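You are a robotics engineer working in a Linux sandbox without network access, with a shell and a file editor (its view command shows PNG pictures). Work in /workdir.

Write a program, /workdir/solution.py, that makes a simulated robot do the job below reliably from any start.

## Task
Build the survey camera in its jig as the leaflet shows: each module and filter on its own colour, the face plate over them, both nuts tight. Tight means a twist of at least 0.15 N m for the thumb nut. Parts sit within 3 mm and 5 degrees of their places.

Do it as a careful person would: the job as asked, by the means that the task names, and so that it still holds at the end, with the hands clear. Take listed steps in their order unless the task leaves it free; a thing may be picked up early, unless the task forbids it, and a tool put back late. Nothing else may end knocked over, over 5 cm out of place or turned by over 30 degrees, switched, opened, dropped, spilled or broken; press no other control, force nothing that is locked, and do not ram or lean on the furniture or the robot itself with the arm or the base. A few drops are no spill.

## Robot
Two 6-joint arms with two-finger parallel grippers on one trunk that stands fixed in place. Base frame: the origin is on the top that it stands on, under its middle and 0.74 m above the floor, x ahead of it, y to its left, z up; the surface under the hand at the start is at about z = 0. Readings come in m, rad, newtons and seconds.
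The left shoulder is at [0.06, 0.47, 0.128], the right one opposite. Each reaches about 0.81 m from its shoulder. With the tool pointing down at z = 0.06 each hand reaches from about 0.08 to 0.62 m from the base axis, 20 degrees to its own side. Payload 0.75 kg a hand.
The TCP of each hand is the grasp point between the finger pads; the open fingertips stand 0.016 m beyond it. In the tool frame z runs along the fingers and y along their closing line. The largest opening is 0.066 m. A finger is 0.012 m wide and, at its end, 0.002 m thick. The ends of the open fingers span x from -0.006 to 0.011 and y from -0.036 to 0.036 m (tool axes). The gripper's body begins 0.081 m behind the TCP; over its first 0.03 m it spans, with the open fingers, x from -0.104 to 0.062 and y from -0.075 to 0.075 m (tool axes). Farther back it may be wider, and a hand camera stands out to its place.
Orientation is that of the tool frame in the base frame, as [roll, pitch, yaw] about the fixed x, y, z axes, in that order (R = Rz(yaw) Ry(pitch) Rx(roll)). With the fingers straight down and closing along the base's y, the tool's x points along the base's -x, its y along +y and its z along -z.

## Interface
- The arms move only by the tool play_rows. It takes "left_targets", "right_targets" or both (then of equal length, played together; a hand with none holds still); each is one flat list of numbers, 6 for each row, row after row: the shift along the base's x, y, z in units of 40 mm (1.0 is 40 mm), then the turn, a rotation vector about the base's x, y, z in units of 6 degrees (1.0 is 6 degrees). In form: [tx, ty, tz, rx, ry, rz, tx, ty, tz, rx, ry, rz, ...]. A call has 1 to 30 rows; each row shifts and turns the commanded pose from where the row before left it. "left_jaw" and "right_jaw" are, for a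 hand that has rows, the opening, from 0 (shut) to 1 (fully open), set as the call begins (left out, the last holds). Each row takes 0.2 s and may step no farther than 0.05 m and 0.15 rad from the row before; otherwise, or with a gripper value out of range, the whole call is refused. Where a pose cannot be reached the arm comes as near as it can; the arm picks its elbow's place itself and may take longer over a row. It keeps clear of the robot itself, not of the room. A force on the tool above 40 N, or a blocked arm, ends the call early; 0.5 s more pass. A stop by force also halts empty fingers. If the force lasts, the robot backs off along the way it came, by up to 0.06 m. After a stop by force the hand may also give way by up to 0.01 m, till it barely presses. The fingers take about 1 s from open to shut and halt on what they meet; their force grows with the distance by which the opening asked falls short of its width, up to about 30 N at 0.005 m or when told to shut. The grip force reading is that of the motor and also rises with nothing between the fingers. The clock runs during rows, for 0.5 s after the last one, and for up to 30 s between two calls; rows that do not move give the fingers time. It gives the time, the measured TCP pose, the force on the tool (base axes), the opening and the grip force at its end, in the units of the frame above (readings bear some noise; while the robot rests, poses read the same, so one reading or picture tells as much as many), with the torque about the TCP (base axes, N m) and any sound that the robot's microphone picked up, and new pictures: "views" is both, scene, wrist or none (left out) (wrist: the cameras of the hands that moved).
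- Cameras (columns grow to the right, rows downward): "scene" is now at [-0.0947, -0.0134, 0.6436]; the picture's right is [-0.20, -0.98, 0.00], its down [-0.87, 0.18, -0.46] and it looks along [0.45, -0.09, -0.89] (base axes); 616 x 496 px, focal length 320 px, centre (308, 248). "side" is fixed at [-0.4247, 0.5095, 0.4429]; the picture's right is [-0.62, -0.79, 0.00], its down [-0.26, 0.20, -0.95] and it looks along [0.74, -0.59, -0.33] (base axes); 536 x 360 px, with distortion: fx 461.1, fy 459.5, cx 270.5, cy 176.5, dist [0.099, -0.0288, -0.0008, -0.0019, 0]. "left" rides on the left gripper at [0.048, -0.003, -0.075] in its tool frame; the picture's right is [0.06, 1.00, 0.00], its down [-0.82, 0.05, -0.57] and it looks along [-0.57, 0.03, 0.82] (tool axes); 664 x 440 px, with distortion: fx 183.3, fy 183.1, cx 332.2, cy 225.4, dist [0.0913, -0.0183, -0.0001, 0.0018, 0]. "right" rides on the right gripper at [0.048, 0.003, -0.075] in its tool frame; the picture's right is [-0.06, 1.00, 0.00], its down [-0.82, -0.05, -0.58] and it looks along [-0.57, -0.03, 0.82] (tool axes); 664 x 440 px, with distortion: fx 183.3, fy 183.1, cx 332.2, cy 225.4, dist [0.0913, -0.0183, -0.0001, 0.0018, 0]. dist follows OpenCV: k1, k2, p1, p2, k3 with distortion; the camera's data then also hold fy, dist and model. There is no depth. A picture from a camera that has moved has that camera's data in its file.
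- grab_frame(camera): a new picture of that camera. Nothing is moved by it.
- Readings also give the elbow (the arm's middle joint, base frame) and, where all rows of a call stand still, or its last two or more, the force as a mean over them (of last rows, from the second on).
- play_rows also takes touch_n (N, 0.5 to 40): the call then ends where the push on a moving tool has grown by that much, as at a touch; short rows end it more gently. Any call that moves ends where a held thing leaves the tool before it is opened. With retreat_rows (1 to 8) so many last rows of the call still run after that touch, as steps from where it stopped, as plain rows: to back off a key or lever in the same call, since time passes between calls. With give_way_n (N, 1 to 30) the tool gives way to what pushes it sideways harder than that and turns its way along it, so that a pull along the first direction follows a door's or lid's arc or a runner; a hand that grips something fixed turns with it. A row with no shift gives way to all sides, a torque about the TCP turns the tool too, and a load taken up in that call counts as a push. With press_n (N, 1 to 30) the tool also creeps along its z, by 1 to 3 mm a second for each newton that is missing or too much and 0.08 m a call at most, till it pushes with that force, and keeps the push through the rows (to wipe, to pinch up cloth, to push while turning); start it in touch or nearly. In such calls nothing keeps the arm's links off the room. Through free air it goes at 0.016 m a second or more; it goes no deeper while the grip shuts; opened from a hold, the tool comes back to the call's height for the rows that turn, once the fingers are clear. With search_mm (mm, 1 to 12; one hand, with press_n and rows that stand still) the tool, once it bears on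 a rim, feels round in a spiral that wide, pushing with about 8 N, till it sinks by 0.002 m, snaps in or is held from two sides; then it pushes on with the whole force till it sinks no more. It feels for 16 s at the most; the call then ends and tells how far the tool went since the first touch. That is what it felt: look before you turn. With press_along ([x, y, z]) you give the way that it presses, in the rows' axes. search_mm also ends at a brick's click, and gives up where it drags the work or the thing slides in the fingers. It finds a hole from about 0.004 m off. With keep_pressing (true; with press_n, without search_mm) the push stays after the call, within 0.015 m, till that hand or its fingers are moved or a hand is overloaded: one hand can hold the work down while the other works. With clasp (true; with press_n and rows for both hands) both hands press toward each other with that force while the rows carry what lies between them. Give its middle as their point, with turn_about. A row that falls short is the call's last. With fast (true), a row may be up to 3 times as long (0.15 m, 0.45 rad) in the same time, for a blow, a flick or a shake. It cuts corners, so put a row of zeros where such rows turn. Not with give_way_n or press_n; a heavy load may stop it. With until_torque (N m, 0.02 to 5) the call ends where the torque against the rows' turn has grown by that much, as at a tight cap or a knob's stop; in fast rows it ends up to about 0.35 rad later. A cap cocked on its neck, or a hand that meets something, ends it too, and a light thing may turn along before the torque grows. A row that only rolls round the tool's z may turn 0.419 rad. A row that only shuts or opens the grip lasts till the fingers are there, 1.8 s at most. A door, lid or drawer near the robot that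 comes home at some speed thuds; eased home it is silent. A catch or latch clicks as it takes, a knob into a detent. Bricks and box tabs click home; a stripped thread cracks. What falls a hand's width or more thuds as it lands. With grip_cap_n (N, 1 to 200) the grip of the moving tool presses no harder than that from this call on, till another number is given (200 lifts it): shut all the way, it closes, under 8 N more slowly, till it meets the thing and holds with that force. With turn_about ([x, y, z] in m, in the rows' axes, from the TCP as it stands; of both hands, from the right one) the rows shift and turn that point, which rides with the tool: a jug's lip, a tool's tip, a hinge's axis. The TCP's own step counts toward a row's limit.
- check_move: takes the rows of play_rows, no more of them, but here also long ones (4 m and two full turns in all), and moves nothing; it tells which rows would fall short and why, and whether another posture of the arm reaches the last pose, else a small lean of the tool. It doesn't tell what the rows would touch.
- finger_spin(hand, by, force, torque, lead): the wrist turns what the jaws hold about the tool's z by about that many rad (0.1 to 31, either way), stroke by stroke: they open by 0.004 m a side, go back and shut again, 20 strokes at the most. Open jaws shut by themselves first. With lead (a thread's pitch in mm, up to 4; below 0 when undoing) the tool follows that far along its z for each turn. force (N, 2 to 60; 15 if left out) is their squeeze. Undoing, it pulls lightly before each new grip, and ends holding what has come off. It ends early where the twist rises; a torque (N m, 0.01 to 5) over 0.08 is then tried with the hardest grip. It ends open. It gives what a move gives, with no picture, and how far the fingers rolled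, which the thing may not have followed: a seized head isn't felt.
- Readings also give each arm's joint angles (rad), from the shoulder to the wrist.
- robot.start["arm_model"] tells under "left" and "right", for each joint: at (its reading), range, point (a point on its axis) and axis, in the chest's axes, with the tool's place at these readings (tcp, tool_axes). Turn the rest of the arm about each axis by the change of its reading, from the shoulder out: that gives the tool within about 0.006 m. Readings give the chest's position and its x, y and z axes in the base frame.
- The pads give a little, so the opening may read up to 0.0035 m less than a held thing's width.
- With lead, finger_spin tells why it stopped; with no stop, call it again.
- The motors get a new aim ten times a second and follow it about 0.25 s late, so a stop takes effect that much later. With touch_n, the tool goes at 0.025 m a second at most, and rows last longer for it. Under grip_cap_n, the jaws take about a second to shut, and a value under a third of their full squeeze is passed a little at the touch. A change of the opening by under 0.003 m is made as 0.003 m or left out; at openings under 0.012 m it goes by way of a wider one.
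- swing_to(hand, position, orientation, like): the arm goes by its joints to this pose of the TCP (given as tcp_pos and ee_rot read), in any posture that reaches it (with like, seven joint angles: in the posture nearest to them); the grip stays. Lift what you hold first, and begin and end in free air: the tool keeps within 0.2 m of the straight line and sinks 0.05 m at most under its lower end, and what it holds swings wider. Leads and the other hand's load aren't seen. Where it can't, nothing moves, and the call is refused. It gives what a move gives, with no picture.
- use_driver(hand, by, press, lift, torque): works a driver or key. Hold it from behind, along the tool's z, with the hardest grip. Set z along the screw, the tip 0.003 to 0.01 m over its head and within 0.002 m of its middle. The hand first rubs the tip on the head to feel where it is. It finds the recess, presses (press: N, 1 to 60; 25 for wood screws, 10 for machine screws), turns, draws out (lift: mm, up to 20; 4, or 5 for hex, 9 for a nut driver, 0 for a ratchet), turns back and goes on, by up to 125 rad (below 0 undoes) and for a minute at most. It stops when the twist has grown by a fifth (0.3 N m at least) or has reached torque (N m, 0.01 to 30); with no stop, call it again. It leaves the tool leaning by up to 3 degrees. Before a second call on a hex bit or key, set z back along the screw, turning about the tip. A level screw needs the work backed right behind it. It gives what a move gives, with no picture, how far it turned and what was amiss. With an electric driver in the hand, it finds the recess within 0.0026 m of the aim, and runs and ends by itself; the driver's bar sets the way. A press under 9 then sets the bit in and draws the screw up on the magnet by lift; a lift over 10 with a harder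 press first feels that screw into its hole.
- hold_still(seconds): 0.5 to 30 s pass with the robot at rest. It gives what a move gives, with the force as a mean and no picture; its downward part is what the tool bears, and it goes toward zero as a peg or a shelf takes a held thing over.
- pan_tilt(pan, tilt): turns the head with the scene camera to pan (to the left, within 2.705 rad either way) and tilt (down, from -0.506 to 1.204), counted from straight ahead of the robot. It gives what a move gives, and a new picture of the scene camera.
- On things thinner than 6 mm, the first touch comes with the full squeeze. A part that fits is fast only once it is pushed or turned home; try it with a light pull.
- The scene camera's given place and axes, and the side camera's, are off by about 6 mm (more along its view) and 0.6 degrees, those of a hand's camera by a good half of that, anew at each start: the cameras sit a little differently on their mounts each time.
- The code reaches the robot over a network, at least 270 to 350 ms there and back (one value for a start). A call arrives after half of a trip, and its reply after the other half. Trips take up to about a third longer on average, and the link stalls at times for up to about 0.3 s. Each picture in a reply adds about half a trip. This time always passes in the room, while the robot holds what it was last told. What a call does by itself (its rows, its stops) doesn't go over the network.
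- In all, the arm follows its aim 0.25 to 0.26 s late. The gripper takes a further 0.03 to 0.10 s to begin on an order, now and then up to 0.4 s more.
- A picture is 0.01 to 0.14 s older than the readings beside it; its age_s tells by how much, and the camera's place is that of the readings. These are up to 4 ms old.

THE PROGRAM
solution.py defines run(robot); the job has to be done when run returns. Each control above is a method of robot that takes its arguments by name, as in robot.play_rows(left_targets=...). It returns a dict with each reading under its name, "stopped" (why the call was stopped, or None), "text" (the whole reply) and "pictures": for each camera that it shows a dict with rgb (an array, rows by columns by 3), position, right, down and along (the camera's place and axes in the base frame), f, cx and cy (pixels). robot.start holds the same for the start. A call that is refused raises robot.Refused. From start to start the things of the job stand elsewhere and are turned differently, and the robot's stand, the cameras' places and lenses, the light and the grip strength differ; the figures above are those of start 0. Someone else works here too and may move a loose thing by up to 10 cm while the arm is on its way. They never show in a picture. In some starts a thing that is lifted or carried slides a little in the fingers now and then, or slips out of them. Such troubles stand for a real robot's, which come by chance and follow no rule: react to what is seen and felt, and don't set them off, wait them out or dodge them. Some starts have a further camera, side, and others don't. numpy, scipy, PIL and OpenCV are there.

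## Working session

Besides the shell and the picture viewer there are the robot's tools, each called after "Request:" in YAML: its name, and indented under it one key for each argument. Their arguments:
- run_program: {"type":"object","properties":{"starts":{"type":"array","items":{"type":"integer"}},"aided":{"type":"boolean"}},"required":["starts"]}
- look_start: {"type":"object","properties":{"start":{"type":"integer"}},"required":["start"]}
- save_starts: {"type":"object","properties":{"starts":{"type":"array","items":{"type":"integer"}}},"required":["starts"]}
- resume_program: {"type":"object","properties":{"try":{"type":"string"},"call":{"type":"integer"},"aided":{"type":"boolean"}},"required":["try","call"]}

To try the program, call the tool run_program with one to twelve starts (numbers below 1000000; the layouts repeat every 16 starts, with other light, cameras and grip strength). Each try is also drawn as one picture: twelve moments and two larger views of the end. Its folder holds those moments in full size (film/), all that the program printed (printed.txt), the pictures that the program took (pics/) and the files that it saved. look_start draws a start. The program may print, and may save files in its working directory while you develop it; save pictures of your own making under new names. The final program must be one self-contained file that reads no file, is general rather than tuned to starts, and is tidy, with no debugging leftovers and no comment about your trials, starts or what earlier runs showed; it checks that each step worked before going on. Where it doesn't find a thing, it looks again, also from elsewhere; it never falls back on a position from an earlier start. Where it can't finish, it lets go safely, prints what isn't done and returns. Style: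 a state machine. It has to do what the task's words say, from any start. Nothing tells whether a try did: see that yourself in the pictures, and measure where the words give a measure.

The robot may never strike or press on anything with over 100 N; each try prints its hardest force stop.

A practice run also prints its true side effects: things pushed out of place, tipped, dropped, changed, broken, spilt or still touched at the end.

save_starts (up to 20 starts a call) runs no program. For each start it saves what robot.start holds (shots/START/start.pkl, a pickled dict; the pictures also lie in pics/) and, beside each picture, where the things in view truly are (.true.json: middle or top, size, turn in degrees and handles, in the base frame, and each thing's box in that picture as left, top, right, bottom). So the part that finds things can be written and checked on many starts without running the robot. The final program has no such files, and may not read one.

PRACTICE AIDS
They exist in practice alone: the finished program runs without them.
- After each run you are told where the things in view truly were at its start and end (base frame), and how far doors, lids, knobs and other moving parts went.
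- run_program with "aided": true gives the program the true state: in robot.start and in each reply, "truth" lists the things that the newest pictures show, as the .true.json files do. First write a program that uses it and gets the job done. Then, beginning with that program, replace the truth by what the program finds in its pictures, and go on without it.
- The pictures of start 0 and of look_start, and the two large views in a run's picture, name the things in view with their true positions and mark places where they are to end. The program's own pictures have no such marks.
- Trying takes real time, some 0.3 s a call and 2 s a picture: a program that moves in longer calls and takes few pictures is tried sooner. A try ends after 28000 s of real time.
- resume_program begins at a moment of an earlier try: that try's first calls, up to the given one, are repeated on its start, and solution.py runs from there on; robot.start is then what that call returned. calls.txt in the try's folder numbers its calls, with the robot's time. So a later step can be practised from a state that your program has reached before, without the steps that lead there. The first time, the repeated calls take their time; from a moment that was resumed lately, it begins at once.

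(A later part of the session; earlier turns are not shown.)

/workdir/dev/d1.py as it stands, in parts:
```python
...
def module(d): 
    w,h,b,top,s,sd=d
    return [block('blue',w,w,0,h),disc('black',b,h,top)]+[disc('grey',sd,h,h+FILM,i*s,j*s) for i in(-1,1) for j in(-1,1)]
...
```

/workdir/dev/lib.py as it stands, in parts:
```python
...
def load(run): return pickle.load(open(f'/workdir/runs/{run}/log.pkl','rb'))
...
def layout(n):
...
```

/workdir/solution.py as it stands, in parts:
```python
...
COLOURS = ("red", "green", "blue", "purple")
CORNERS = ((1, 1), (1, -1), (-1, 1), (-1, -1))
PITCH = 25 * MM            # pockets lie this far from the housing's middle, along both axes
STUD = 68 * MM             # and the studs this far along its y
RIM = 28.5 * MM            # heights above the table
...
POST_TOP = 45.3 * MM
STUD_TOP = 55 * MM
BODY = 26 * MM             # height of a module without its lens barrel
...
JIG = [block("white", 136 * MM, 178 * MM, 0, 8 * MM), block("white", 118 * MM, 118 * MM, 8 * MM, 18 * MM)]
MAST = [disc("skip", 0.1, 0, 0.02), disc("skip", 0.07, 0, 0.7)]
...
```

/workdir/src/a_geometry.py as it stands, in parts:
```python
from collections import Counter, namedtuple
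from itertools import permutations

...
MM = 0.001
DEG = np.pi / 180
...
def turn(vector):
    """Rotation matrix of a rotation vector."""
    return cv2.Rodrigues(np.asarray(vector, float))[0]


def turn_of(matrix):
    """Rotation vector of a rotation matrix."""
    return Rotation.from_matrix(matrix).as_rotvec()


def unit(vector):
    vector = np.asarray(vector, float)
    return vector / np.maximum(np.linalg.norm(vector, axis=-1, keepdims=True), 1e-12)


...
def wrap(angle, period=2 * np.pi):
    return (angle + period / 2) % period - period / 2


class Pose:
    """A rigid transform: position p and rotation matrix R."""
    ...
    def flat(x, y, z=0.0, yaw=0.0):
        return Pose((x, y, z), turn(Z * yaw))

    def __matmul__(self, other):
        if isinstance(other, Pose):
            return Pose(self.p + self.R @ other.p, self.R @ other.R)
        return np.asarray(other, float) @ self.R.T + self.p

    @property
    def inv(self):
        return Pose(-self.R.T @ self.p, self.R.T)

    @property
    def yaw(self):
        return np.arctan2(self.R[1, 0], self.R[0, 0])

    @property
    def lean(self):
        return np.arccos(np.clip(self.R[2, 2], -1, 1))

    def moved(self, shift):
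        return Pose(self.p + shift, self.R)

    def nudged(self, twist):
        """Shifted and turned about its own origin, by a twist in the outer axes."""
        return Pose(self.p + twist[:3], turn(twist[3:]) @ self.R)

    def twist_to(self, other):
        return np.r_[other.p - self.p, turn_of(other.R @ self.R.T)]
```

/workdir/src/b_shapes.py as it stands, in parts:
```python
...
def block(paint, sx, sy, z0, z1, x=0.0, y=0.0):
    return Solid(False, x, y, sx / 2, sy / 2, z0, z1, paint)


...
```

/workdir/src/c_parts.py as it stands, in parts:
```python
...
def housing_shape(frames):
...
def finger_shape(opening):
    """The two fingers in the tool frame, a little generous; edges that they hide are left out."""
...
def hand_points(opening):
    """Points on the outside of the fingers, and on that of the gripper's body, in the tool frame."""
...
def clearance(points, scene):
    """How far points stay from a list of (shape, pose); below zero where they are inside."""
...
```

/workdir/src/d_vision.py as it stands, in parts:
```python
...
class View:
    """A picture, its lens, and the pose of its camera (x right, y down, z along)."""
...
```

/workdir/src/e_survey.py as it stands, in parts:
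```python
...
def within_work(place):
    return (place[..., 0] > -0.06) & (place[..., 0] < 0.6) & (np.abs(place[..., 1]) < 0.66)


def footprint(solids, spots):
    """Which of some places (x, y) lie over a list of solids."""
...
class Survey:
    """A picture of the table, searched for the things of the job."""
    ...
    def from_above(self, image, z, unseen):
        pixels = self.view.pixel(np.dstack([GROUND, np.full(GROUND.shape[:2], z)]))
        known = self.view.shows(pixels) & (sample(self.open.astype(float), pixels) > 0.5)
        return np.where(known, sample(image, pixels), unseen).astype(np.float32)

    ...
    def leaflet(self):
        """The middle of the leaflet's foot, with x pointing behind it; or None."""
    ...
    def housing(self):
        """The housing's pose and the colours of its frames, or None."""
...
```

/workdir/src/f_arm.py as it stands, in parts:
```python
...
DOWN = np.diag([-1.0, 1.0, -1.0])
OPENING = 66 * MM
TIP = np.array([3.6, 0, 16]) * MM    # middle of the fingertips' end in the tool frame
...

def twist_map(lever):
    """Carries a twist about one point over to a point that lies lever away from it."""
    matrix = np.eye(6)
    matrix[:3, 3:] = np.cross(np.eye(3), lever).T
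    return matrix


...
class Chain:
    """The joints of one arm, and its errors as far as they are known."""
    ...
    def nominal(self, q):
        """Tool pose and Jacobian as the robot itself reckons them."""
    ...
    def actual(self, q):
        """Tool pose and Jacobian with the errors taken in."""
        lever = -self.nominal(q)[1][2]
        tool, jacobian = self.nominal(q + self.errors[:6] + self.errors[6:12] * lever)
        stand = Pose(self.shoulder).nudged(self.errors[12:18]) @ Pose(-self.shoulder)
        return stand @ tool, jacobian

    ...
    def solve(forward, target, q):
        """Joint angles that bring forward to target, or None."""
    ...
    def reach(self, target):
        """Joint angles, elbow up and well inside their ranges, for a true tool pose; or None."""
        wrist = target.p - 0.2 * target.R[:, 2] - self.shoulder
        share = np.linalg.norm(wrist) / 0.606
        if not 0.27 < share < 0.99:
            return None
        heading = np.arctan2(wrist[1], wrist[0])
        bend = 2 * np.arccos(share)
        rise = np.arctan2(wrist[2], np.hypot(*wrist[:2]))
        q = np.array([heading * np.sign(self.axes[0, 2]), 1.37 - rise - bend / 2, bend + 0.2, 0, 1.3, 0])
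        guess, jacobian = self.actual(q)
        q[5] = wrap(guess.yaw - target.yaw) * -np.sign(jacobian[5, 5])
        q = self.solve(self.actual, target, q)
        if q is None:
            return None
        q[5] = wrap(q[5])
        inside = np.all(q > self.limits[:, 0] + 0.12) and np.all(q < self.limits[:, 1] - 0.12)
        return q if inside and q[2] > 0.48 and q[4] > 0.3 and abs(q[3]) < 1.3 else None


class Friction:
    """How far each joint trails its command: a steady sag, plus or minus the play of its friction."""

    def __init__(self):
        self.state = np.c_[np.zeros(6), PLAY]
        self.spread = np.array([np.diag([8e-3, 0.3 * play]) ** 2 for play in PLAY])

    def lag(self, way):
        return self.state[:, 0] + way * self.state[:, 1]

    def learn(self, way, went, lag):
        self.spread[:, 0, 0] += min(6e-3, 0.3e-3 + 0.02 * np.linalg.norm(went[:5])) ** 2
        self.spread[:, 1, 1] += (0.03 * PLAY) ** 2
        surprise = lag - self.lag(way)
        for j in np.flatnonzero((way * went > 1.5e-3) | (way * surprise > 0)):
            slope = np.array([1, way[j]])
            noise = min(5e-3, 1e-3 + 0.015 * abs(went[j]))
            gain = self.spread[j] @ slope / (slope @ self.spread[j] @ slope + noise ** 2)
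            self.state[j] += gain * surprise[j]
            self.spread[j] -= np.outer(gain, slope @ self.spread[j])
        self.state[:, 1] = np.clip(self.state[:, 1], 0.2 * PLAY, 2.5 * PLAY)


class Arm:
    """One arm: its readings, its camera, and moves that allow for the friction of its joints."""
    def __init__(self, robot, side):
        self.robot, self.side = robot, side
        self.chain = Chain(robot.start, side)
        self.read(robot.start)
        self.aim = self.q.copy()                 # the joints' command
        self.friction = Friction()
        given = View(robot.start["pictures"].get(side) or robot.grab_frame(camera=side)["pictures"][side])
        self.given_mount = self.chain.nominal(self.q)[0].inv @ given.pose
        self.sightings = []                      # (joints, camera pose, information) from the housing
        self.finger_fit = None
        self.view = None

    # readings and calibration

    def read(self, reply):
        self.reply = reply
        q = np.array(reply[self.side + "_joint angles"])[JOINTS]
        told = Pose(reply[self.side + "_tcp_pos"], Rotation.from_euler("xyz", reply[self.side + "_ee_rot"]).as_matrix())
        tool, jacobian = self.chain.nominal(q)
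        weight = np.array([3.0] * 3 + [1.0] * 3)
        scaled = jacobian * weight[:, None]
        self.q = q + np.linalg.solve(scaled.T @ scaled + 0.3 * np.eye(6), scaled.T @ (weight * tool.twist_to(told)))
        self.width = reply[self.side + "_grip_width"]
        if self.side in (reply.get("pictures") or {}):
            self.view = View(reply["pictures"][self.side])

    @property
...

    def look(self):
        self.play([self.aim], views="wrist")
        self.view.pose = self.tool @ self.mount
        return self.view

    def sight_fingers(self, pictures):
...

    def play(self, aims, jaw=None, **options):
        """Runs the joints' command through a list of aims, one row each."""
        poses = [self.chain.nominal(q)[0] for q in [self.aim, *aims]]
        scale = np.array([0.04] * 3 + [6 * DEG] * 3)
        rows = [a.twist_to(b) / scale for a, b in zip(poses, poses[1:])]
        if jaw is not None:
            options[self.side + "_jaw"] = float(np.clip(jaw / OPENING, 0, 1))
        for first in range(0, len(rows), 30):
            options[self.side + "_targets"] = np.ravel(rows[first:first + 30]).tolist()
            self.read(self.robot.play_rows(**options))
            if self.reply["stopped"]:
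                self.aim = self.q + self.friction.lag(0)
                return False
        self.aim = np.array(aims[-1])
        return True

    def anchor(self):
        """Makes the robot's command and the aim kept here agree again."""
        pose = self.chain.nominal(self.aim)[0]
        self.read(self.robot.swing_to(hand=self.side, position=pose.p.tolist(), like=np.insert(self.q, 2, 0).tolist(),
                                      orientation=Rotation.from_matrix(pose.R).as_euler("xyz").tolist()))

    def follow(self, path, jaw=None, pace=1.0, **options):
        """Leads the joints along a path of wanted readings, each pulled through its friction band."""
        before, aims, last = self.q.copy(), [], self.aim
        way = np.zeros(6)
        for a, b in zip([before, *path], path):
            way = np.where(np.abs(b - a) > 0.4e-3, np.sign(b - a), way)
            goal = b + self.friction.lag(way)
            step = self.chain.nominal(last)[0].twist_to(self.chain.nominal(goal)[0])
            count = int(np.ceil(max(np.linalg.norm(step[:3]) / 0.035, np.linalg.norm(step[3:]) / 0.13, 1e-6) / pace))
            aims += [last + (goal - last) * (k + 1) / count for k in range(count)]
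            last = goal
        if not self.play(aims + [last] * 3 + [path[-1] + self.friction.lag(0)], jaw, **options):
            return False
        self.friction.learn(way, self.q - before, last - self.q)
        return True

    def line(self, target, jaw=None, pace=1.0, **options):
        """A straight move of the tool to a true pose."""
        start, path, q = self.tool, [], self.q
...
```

```bash
cd /workdir && python - <<'EOF'
p='src/f_arm.py'; s=open(p).read()
s=s.replace('''def twist_map(lever):''','''class Halted(Exception):
    """A move could not be made, or ended early."""


def twist_map(lever):''')
s=s.replace('''        q[5] = wrap(q[5])
        inside = np.all(q > self.limits[:, 0] + 0.12) and np.all(q < self.limits[:, 1] - 0.12)
        return q if inside and q[2] > 0.48 and q[4] > 0.3 and abs(q[3]) < 1.3 else None
''','''        q[5] = wrap(q[5])
        return q if self.allows(q, 0.12) else None

    def allows(self, q, margin):
        inside = np.all(q > self.limits[:, 0] + margin) and np.all(q < self.limits[:, 1] - margin)
        return inside and q[2] > 0.36 + margin and q[4] > 0.18 + margin and abs(q[3]) < 1.42 - margin

    def glide(self, q, target):
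        """Joint path along a straight line to target, rolling the way that the wrist allows; or None."""
        end = self.reach(target)
        if end is None:
            return None
        start, jacobian = self.actual(q)
        spin = np.sign(jacobian[5, [0, 5]]) @ (end - q)[[0, 5]]
        rest = turn_of(turn(-Z * spin) @ target.R @ start.R.T)
        spin += rest[2]
        rest = turn_of(turn(-Z * spin) @ target.R @ start.R.T)
        count = int(max(np.linalg.norm(target.p - start.p) / 0.03, (abs(spin) + np.linalg.norm(rest)) / 0.115)) + 1
        path = []
        for share in np.arange(1, count + 1) / count:
            pose = Pose(start.p + (target.p - start.p) * share, turn(Z * spin * share) @ turn(rest * share) @ start.R)
            last, q = q, self.solve(self.actual, pose, q)
            if q is None or not self.allows(q, 0.02) or np.abs(q - last).max() > 0.5:
                return None
            path.append(q)
        return path
''')
s=s.replace('''        self.view = None

''','''        self.picture = None

''')
s=s.replace('''        if self.side in (reply.get("pictures") or {}):
            self.view = View(reply["pictures"][self.side])
''','''        self.twist = np.dot(reply[self.side + "_torque"], told.R[:, 2])
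''')
s=s.replace("        self.picture = None\n","")
s=s.replace('''    def look(self):
        self.play([self.aim], views="wrist")
        self.view.pose = self.tool @ self.mount
        return self.view
''','''    @property
    def fingers(self):
        return finger_shape(self.width), self.tool

    def look(self):
        self.play([self.aim], views="wrist")
        return View(self.reply["pictures"][self.side], self.tool @ self.mount)
''')
i=s.index("    def play(self"); 
s=s[:i]+'''    def play(self, aims, jaw=None, **options):
        """Runs the joints' command through a list of aims, one row each."""
        poses = [self.chain.nominal(q)[0] for q in [self.aim, *aims]]
        scale = np.array([0.04] * 3 + [6 * DEG] * 3)
        rows = [a.twist_to(b) / scale for a, b in zip(poses, poses[1:])]
        if jaw is not None:
            options[self.side + "_jaw"] = float(np.clip(jaw / OPENING, 0, 1))
        for first in range(0, len(rows), 30):
            options[self.side + "_targets"] = np.ravel(rows[first:first + 30]).tolist()
            self.read(self.robot.play_rows(**options))
            if self.reply["stopped"]:
                self.aim = self.q + self.friction.lag(0)
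                raise Halted(self.reply["stopped"])
            self.aim = np.array(aims[first:first + 30][-1])

    def grip(self, jaw):
        self.play([self.aim] * 2, jaw)

    def roll(self, angle, step, **options):
        """Turns the last joint alone."""
        count = int(np.ceil(abs(angle) / step))
        self.play([self.aim + np.eye(6)[5] * angle * (k + 1) / count for k in range(count)], **options)

    def anchor(self):
        """Makes the robot's command and the aim kept here agree again."""
        pose = self.chain.nominal(self.aim)[0]
        self.read(self.robot.swing_to(hand=self.side, position=pose.p.tolist(), like=np.insert(self.q, 2, 0).tolist(),
                                      orientation=Rotation.from_matrix(pose.R).as_euler("xyz").tolist()))

    def follow(self, path, jaw=None, learn=True):
        """Leads the joints along a path of wanted readings, each pulled through its friction band."""
        before, aims, last = self.q.copy(), [], self.aim
        way = np.zeros(6)
        for a, b in zip([before, *path], path):
            way = np.where(np.abs(b - a) > 0.4e-3, np.sign(b - a), way)
            goal = b + self.friction.lag(way)
            step = self.chain.nominal(last)[0].twist_to(self.chain.nominal(goal)[0])
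            count = int(np.ceil(max(np.linalg.norm(step[:3]) / 0.035, np.linalg.norm(step[3:]) / 0.13, 1e-6)))
            aims += [last + (goal - last) * (k + 1) / count for k in range(count)]
            last = goal
        self.play(aims + [last] * 3 + [path[-1] + self.friction.lag(0)], jaw)
        if learn:
            self.friction.learn(way, self.q - before, last - self.q)

    def line(self, target, jaw=None, gently=False):
        """A straight move of the tool to a true pose; a gentle one is slow and may end in touch."""
        start, path, q = self.tool, [], self.q
        twist = start.twist_to(target)
        count = int(np.ceil(max(np.linalg.norm(twist[:3]) / (0.003 if gently else 0.02), np.linalg.norm(twist[3:]) / 0.12, 1e-6)))
        for k in range(count):
            q = Chain.solve(self.chain.actual, start.nudged(twist * (k + 1) / count), q)
            if q is None:
                raise Halted("out of reach")
            path.append(q)
        self.follow(path, jaw, learn=not gently)

    def settle(self, target, tolerance, point=TIP, tries=4):
        """Corrects the tool until a point that rides with it is at its place."""
        for _ in range(tries):
            tool = self.tool
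            miss = target @ point - tool @ point
            if max(np.hypot(*miss[:2]), abs(miss[2]) / 2, np.linalg.norm(tool.twist_to(target)[3:]) * 0.04) < tolerance:
                return
            self.line(target)
'''
open(p,'w').write(s)
EOF
cat > src/g_bench.py <<'EOF'


# ----------------------------------------------------------------------------- what is where, and how to get at it

TRAVEL = 0.108                       # height of the TCP on its way
TILTS = (0, 12 * DEG, 24 * DEG, 34 * DEG)
Stance = namedtuple("Stance", "cost tool")
Plan = namedtuple("Plan", "cost arm tool")


def stance(x, y, z, yaw=0.0, tilt=0.0):
    """A tool pose with the fingers down, tilted away from the camera's side."""
    return Pose((x, y, z), turn(Z * yaw) @ turn(-Y * tilt) @ DOWN)


def raised(tool):
    return Pose((*tool.p[:2], TRAVEL), tool.R)


def twins(kind, pose):
    """All poses in which a part looks the same."""
    return [pose @ Pose.flat(0, 0, 0, yaw) for yaw in np.arange(0, 2 * np.pi - 0.01, kind.period)]


def grasps(kind, tilt):
    """Tool poses in the frame of an upright part, apart from its symmetry."""
    for yaw in (0, np.pi / 2) if kind is PLATE else (0,):
        R = stance(0, 0, 0, yaw, tilt).R
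        lowest = min((R @ (TIP + X * side * 5 * MM - kind.pad))[2] for side in (-1, 1))
        yield Pose(Z * (kind.tips - lowest) - R @ kind.pad, R)


class Part:
    """A part of the camera. Its pose is None while it is lost, and rough until a hand's camera has seen it."""

    def __init__(self, kind, paint):
        self.kind, self.paint, self.shape = kind, paint, kind.shape(paint)
        self.pose, self.rough = None, True
        self.place = None                        # pose in the housing's frame, once it is built in

    def __str__(self):
        return f"{self.paint} {self.kind.name}"


class Bench:
    """The things on the table, and the ways in which the arms can work among them."""

    def __init__(self, arms):
        self.arms = arms
        self.parts = [Part(kind, colour) for kind in (MODULE, FILTER) for colour in COLOURS]
        self.parts += [Part(PLATE, "black"), Part(NUT, "gold"), Part(NUT, "gold")]
        self.home = self.housing = self.frames = self.leaflet = self.bare = None
        self.shunned = []                        # tool poses at which something did not work

    # the state of the table

    def loose(self, kind=None):
        return [part for part in self.parts if part.place is None and kind in (None, part.kind)]

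    def built(self, kind=None):
        return [part for part in self.parts if part.place is not None and kind in (None, part.kind)]

    def work(self, but=None):
        """The housing and what is built into it, as (shape, pose)."""
        inside = [(part.shape, self.housing @ part.place) for part in self.built() if part is not but]
        return [(housing_shape(self.frames), self.housing), *inside]

    def fixtures(self):
        tall = [(MAST, Pose())] + [(ARM_BASE, Pose.flat(*arm.chain.shoulder[:2])) for arm in self.arms]
        return tall + ([(LEAFLET, self.leaflet @ Pose(R=turn(Y * LEAFLET_LEAN)))] if self.leaflet else [])

    def around(self, point, but=None, radius=0.2):
        """The low things near a point."""
        things = [(part.shape, part.pose) for part in self.loose() if part.pose and part is not but]
        things += [(JIG, self.home), *self.work(but)]
        return [(shape, pose) for shape, pose in things if np.linalg.norm((pose.p - point)[:2]) < radius]

    def seat(self, part):
        """Where a part belongs, in the housing's frame; for a nut, the tip of its stud."""
        if part.kind is MODULE:
            return Pose.flat(*PITCH * np.array(CORNERS[self.frames.index(part.paint)]), SEAT)
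        if part.kind is FILTER:
            return Pose(self.module_under(part).place.p + Z * BODY)
        if part.kind is PLATE:
            return Pose.flat(0, 0, POST_TOP, np.pi / 2)
        studs = [Pose.flat(0, side * STUD, STUD_TOP) for side in (-1, 1)]
        free = [stud for stud in studs if all(stud.p[1] * nut.place.p[1] < 0 for nut in self.built(NUT))]
        return min(free, key=lambda stud: (self.housing @ stud).p[1])

    def module_under(self, part):
        return next(module for module in self.built(MODULE) if module.paint == part.paint)

    def take_stock(self, survey):
        """Notes the things that a survey shows; parts that are still where they were keep their poses."""
        if self.home is None:
            self.home, self.frames = survey.housing() or (None, None)
            self.housing = self.home
            if self.home is None:
                return
        self.leaflet = self.leaflet or survey.leaflet()
        known = [(JIG + [block("", 0.106, 0.106, 0, RIM + 3 * MM)], self.home), *self.work()]
        spots = np.dstack([GROUND, np.zeros(GROUND.shape[:2])])
        allowed = within_work(GROUND) & ~footprint(JIG, (self.home.inv @ spots)[..., :2])
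        if self.leaflet:
            sheet = [block("", 0.3, LEAFLET_WIDTH + 0.02, 0, 2 * MM, 0.15)]
            known.append((sheet, self.leaflet))
            allowed &= ~footprint(sheet, (self.leaflet.inv @ spots)[..., :2])
        if self.bare is None:
            self.bare = allowed & (survey.from_above(survey.strange, 0, 1) < 0.6)
        for plate in self.loose(PLATE):
            self.match([plate], [survey.plate(allowed)])
            known += [(plate.shape, plate.pose)] if plate.pose else []
        patches = {paint: survey.patches(paint, known) for paint in (*COLOURS, "gold")}
        patches["gold"] = [patch for patch in patches["gold"]
                           if all(np.linalg.norm(patch.place - red.place) > 20 * MM for red in patches["red"])]
        for paint, found in patches.items():
            parts = [part for part in self.loose() if part.paint == paint]
            self.match(parts, [Pose(patch.place) for patch in sorted(found[:len(parts)], key=lambda patch: patch.dark)])

    @staticmethod
    def match(parts, poses):
        poses, strays = [pose for pose in poses if pose], []
        for part in parts:
            near = [pose for pose in poses if part.pose and np.linalg.norm((pose.p - part.pose.p)[:2]) < 30 * MM]
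            if near:
                poses.remove(min(near, key=lambda pose: np.linalg.norm(pose.p - part.pose.p)))
            else:
                strays.append(part)
        for part, pose in zip(sorted(strays, key=lambda part: part.pose is not None), poses):
            part.pose, part.rough = pose, True

    def free_spots(self, kind, near, but):
        """Flat poses on bare table with room for a part and the fingers, the nearest first."""
        size = 0.095 if kind is PLATE else 0.04
        room = ndimage.distance_transform_edt(self.bare) * CELL
        spots = np.array([(*spot, 0.01) for spot in GROUND[::5, ::5][room[::5, ::5] > size]]).reshape(-1, 3)
        tried = []
        for spot in spots[np.argsort(np.linalg.norm(spots[:, :2] - near[:2], axis=1))]:
            if all(np.linalg.norm(spot - other) > 0.04 for other in tried):
                if clearance(spot[None], self.around(spot, but) + self.fixtures()) > size:
                    tried.append(spot)
                    yield Pose.flat(*spot[:2])

    # planning

    def rate(self, arm, tool, opening, low):
        """The cost of coming down to a tool pose; infinite where it is out of reach or has no room."""
        postures = [arm.chain.reach(tool)]
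        postures.append(None if postures[0] is None else arm.chain.reach(raised(tool)))
        if postures[1] is None:
            return np.inf
        fingers, body = hand_points(opening)
        tall = min(clearance(pose @ np.vstack([fingers, body]), self.fixtures()) for pose in (tool, raised(tool)))
        room = min(tall - 6 * MM, clearance(tool @ fingers, low), clearance(tool @ body, [*low, (TABLE, Pose())]) - 6 * MM)
        if room < 2 * MM:
            return np.inf
        cramped = max(0, 1 - room / (16 * MM)) * 4
        stretched = sum(max(0, 0.95 - q[2]) + max(0, 0.7 - q[4]) + max(0, abs(q[3]) - 0.5) for q in postures) * 2
        wound = max(0, abs(postures[0][5]) - 2.5) * 2
        shunned = sum(np.linalg.norm(tool.p - other.p) < 0.04 and abs(wrap(tool.yaw - other.yaw)) < 40 * DEG for other in self.shunned)
        return cramped + stretched + wound + 0.1 * abs(postures[0][5] - arm.q[5]) + 2 * shunned

    def best_stance(self, arm, part, pose, grasp, in_work=False):
        """The best way for an arm to hold a part at a pose, be it on the table or in the work."""
        low = [] if in_work else self.around(pose.p, part)
        best = Stance(np.inf, None)
        for twin in twins(part.kind, pose)[::1 + (part.kind.period < 30 * DEG)]:
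            tool = twin @ grasp
            cost = self.rate(arm, tool, part.kind.opening, low)
            if in_work:
                cost += 0.3 * unit((tool.p - self.housing.p)[:2]) @ tool.R[:2, 0]
            if cost < best.cost:
                best = Stance(cost, tool)
        return best

    def cheapest(self, part, pose, goals, in_work, current):
        """The best arm and grasp that take a part from a pose to one of some goals."""
        best = Plan(np.inf, None, None)
        for tilt in TILTS[:1] if part.kind is NUT and in_work else TILTS:
            for arm in sorted(self.arms, key=lambda arm: arm is not current):
                for grasp in grasps(part.kind, tilt):
                    cost = tilt / (12 * DEG) + 0.7 * (arm is not current)
                    if cost < best.cost:
                        pick = self.best_stance(arm, part, pose, grasp)
                        cost += pick.cost
                    if cost < best.cost:
                        cost += min((self.best_stance(arm, part, goal, grasp, in_work).cost for goal in goals), default=np.inf)
                    if cost < best.cost:
                        best = Plan(cost, arm, pick.tool)
        return best

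    def way_stations(self, part, near, count):
        """Free spots on the table from which a part can go straight to its seat."""
        seat = [self.housing @ self.seat(part)]
        spots = islice(self.free_spots(part.kind, near, part), 30)
        return islice((spot for spot in spots if self.cheapest(part, spot, seat, True, None).cost < 4), count)

    def plan(self, part, current):
        """How to pick a part up: for its seat, or else for a spot from which the other arm takes it on."""
        direct = self.cheapest(part, part.pose, [self.housing @ self.seat(part)], True, current)
        if direct.cost < 6:
            return direct
        relay = self.cheapest(part, part.pose, list(self.way_stations(part, self.housing.p * (0.6, 0, 0), 4)), False, current)
        return relay if relay.cost + 4 < direct.cost else direct

    def route(self, arm, target, load):
        """A joint path to a tool pose that keeps the hand and its load off the tall things; or None."""
        points = np.vstack([*hand_points(OPENING), load])
        start, fixtures = arm.tool, self.fixtures()
        wanted = min(25 * MM, *(clearance(pose @ points, fixtures) - 3 * MM for pose in (start, target)))
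        side = np.sign(arm.chain.shoulder[1])
        hubs = [np.array([x, side * y, TRAVEL]) for x, y in ((0.26, 0.2), (0.26, 0.08), (0.3, 0.35), (0.18, 0.2))]
        hubs.sort(key=lambda hub: np.linalg.norm(hub - start.p) + np.linalg.norm(hub - target.p))
        choices = [[]] + [[Pose(hub, R) for R in turns] for turns in ([start.R, target.R], [start.R], [target.R]) for hub in hubs]
        best = (0, None)
        for stops in choices:
            path = [arm.q]
            for stop in [*stops, target]:
                leg = path and arm.chain.glide(path[-1], stop)
                path = leg and path + leg
            room = min(clearance(arm.chain.actual(q)[0] @ points, fixtures) for q in path) if path else -1
            if room > best[0]:
                best = (room, path[1:])
            if path and room >= wanted:
                return path[1:]
        return best[1]
EOF
sed -i 's/^from itertools import permutations/from itertools import islice, permutations/' src/a_geometry.py
cat > dev/pl.py <<'EOF'
from lib import *
import time
class FakeRobot:
    def __init__(s,start): s.start=start
def bench_of(d):
    n=int(d[-2:])%16; st=pickle.load(open(f'/workdir/shots/{n}/start.pkl','rb')); L=load(os.path.basename(d))
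    arms=[Arm(FakeRobot(st),h) for h in('left','right')]
    for a in arms: a.read(L[0])
    B=Bench(arms); B.take_stock(Survey(View(L[0]['pictures']['scene']))); return B,layout(n)
if __name__=='__main__':
  for d in sorted(glob.glob('/workdir/runs/019*')+glob.glob('/workdir/runs/020*'))[int(sys.argv[1])::2]:
    B,T=bench_of(d); cur=None; out=[]; t0=time.process_time()
    order=B.parts[:9]+sorted(B.parts[9:],key=lambda p:p.pose.p[1])
    for p in order:
        t=min(T,key=lambda t:np.linalg.norm((t['centre']-p.pose.p)[:2])); assert p.kind.name in t['name'],(str(p),t['name'])
        p.pose=Pose.flat(*p.pose.p[:2],0,t['yaw']*DEG)
        seat=B.seat(p); dc=B.cheapest(p,p.pose,[B.housing@seat],True,cur).cost; pl=B.plan(p,cur)
        if pl.arm is None: out.append(f'{p.kind.name[-6:]} NONE {p.pose.p}'); p.place=seat; continue
        tilt=np.arccos(-pl.tool.R[2,2])/DEG; cur=pl.arm
        out.append(f'{p.kind.name.split()[-1][0]}{pl.arm.side[0].upper()}{tilt:.0f}:{pl.cost:.1f}'+('' if dc==pl.cost else f'(relay {dc:.0f})'))
        a=pl.arm
        def go(T):
            r=B.route(a,raised(T),np.zeros((0,3)))
            if r is None: out.append('NOROUTE'); a.q=a.chain.reach(raised(T)); return
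            if len(r)>len(a.chain.glide(a.q,raised(T)) or []): out.append('~')
            a.q=r[-1]
        go(pl.tool)
        if dc==pl.cost: go(B.best_stance(a,p,B.housing@seat,p.pose.inv@pl.tool,True).tool)
        p.place=seat
    print(d[-2:],B.home.p[:2].round(2),' '.join(out),f'{time.process_time()-t0:.0f}s',flush=True)
EOF
cd dev && (OMP_NUM_THREADS=1 python pl.py 0 & OMP_NUM_THREADS=1 python pl.py 1; wait) | sort
```

```text
32 [ 0.29 -0.08] mL0:1.6 mL24:2.6 mL12:1.4 mL12:2.1 fR0:0.5 fR0:0.7 fR0:-0.1 fR0:0.1 pR0:-0.0 nR0:0.0 nL0:0.7 3s
33 [0.3  0.13] mL0:0.7 mL0:-0.0 mL0:-0.0 mL0:0.1 ~ ~ fL0:0.1 fL0:0.3 fL0:-0.0 fL0:0.0 pR24:4.8 nL0:0.6 ~ ~ nL0:0.1 3s
34 [ 0.29 -0.08] mL0:1.6 mR12:1.7 mR0:-0.2 mL24:2.7 fL0:0.9 fR0:3.2 fR34:4.3 fR0:-0.2 pR0:-0.2 nL0:0.8(relay inf) nL0:0.1 5s
35 [ 0.3  -0.07] mL0:1.5 mL24:2.5 mL12:1.4 mL24:1.8 fR0:0.5 fR0:-0.0 fR0:-0.2 fR0:0.1 pR0:0.0 nL0:0.8(relay inf) nL0:-0.0 3s
36 [0.29 0.02] mL0:0.7 mL0:0.2 mL0:0.1 mL0:-0.0 fL0:0.3 fR0:0.7 fR12:1.1 fR0:-0.0 pR0:-0.2 nL0:1.8 nL0:0.1 3s
37 [0.28 0.02] mL0:0.8 mL0:0.1 mL0:-0.0 mL0:-0.0 fR12:1.9 fR12:1.1 fL0:0.6 fR0:0.7 pR0:0.1 nL0:1.8 nL0:-0.0 3s
38 [0.3  0.02] mL0:0.7 mL0:0.2 mL0:-0.0 mL0:-0.0 fL0:0.4 fR0:0.6 fR12:0.9 fR0:-0.0 pR0:0.1 nL0:1.9 nL0:0.1 3s
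39 [0.24 0.03] mL0:2.8 mL0:-0.0 mL0:-0.0 mL0:-0.0 fL0:-0.1 fR0:0.6 fR0:1.0 fR0:0.0 pR0:0.1 ~ nL0:0.7 nL0:0.1 3s
40 [0.29 0.02] mL0:0.8 mL0:0.2 mL0:-0.0 mL0:-0.1 fL24:3.0 fL0:0.6 fR12:1.5 fR0:-0.0 pR0:-0.0 nL0:1.8 nL0:-0.0 3s
41 [0.28 0.03] mL0:0.7 mL0:-0.0 mL0:0.1 mL0:-0.1 fL12:1.1 fR0:0.6 fL0:0.8 fR0:0.8 pR0:0.1 nL0:1.2 nL0:-0.1 3s
42 [0.28 0.06] mL0:0.7 mL0:-0.0 mL0:0.0 mL0:-0.0 fL0:1.9 fR0:1.6 fL0:0.5 fR0:0.7 pR12:1.3 nL0:0.6 nL0:-0.1 3s
43 [0.25 0.02] mL0:1.2 mL0:-0.0 mL0:0.5 mL0:-0.1 fL0:0.1 fR0:0.6 fL0:1.8 fR0:0.7 pR0:0.1 nL0:1.1 nL0:2.5 3s
44 [0.29 0.01] mL0:0.7 mL0:0.3 mL0:-0.1 mL0:-0.1 fL0:-0.1 fR0:0.6 fR12:0.8 fR0:0.1 pR0:-0.2 nL0:0.7(relay inf) nL0:0.0 4s
45 [0.28 0.02] mL0:0.7 mL0:1.2 mL0:-0.0 mL0:-0.0 fR0:1.1 fR0:0.0 fL0:0.6 fR0:0.7 pR0:0.0 nL0:1.6 nL0:-0.0 3s
46 [0.27 0.07] mL0:0.7 mR0:2.0 mL0:0.8 mL0:0.3 fL0:0.1 fR12:1.9 fR24:1.9 fR0:0.2 pR12:1.2 nL0:0.6 nL0:0.1 3s
47 [0.28 0.02] mL0:0.7 mL12:1.2 mL0:-0.0 mL0:-0.1 fL0:-0.0 fL0:-0.0 fR12:1.5 fR0:1.6 pR0:-0.0 nR0:0.4 nL0:0.6 3s
```

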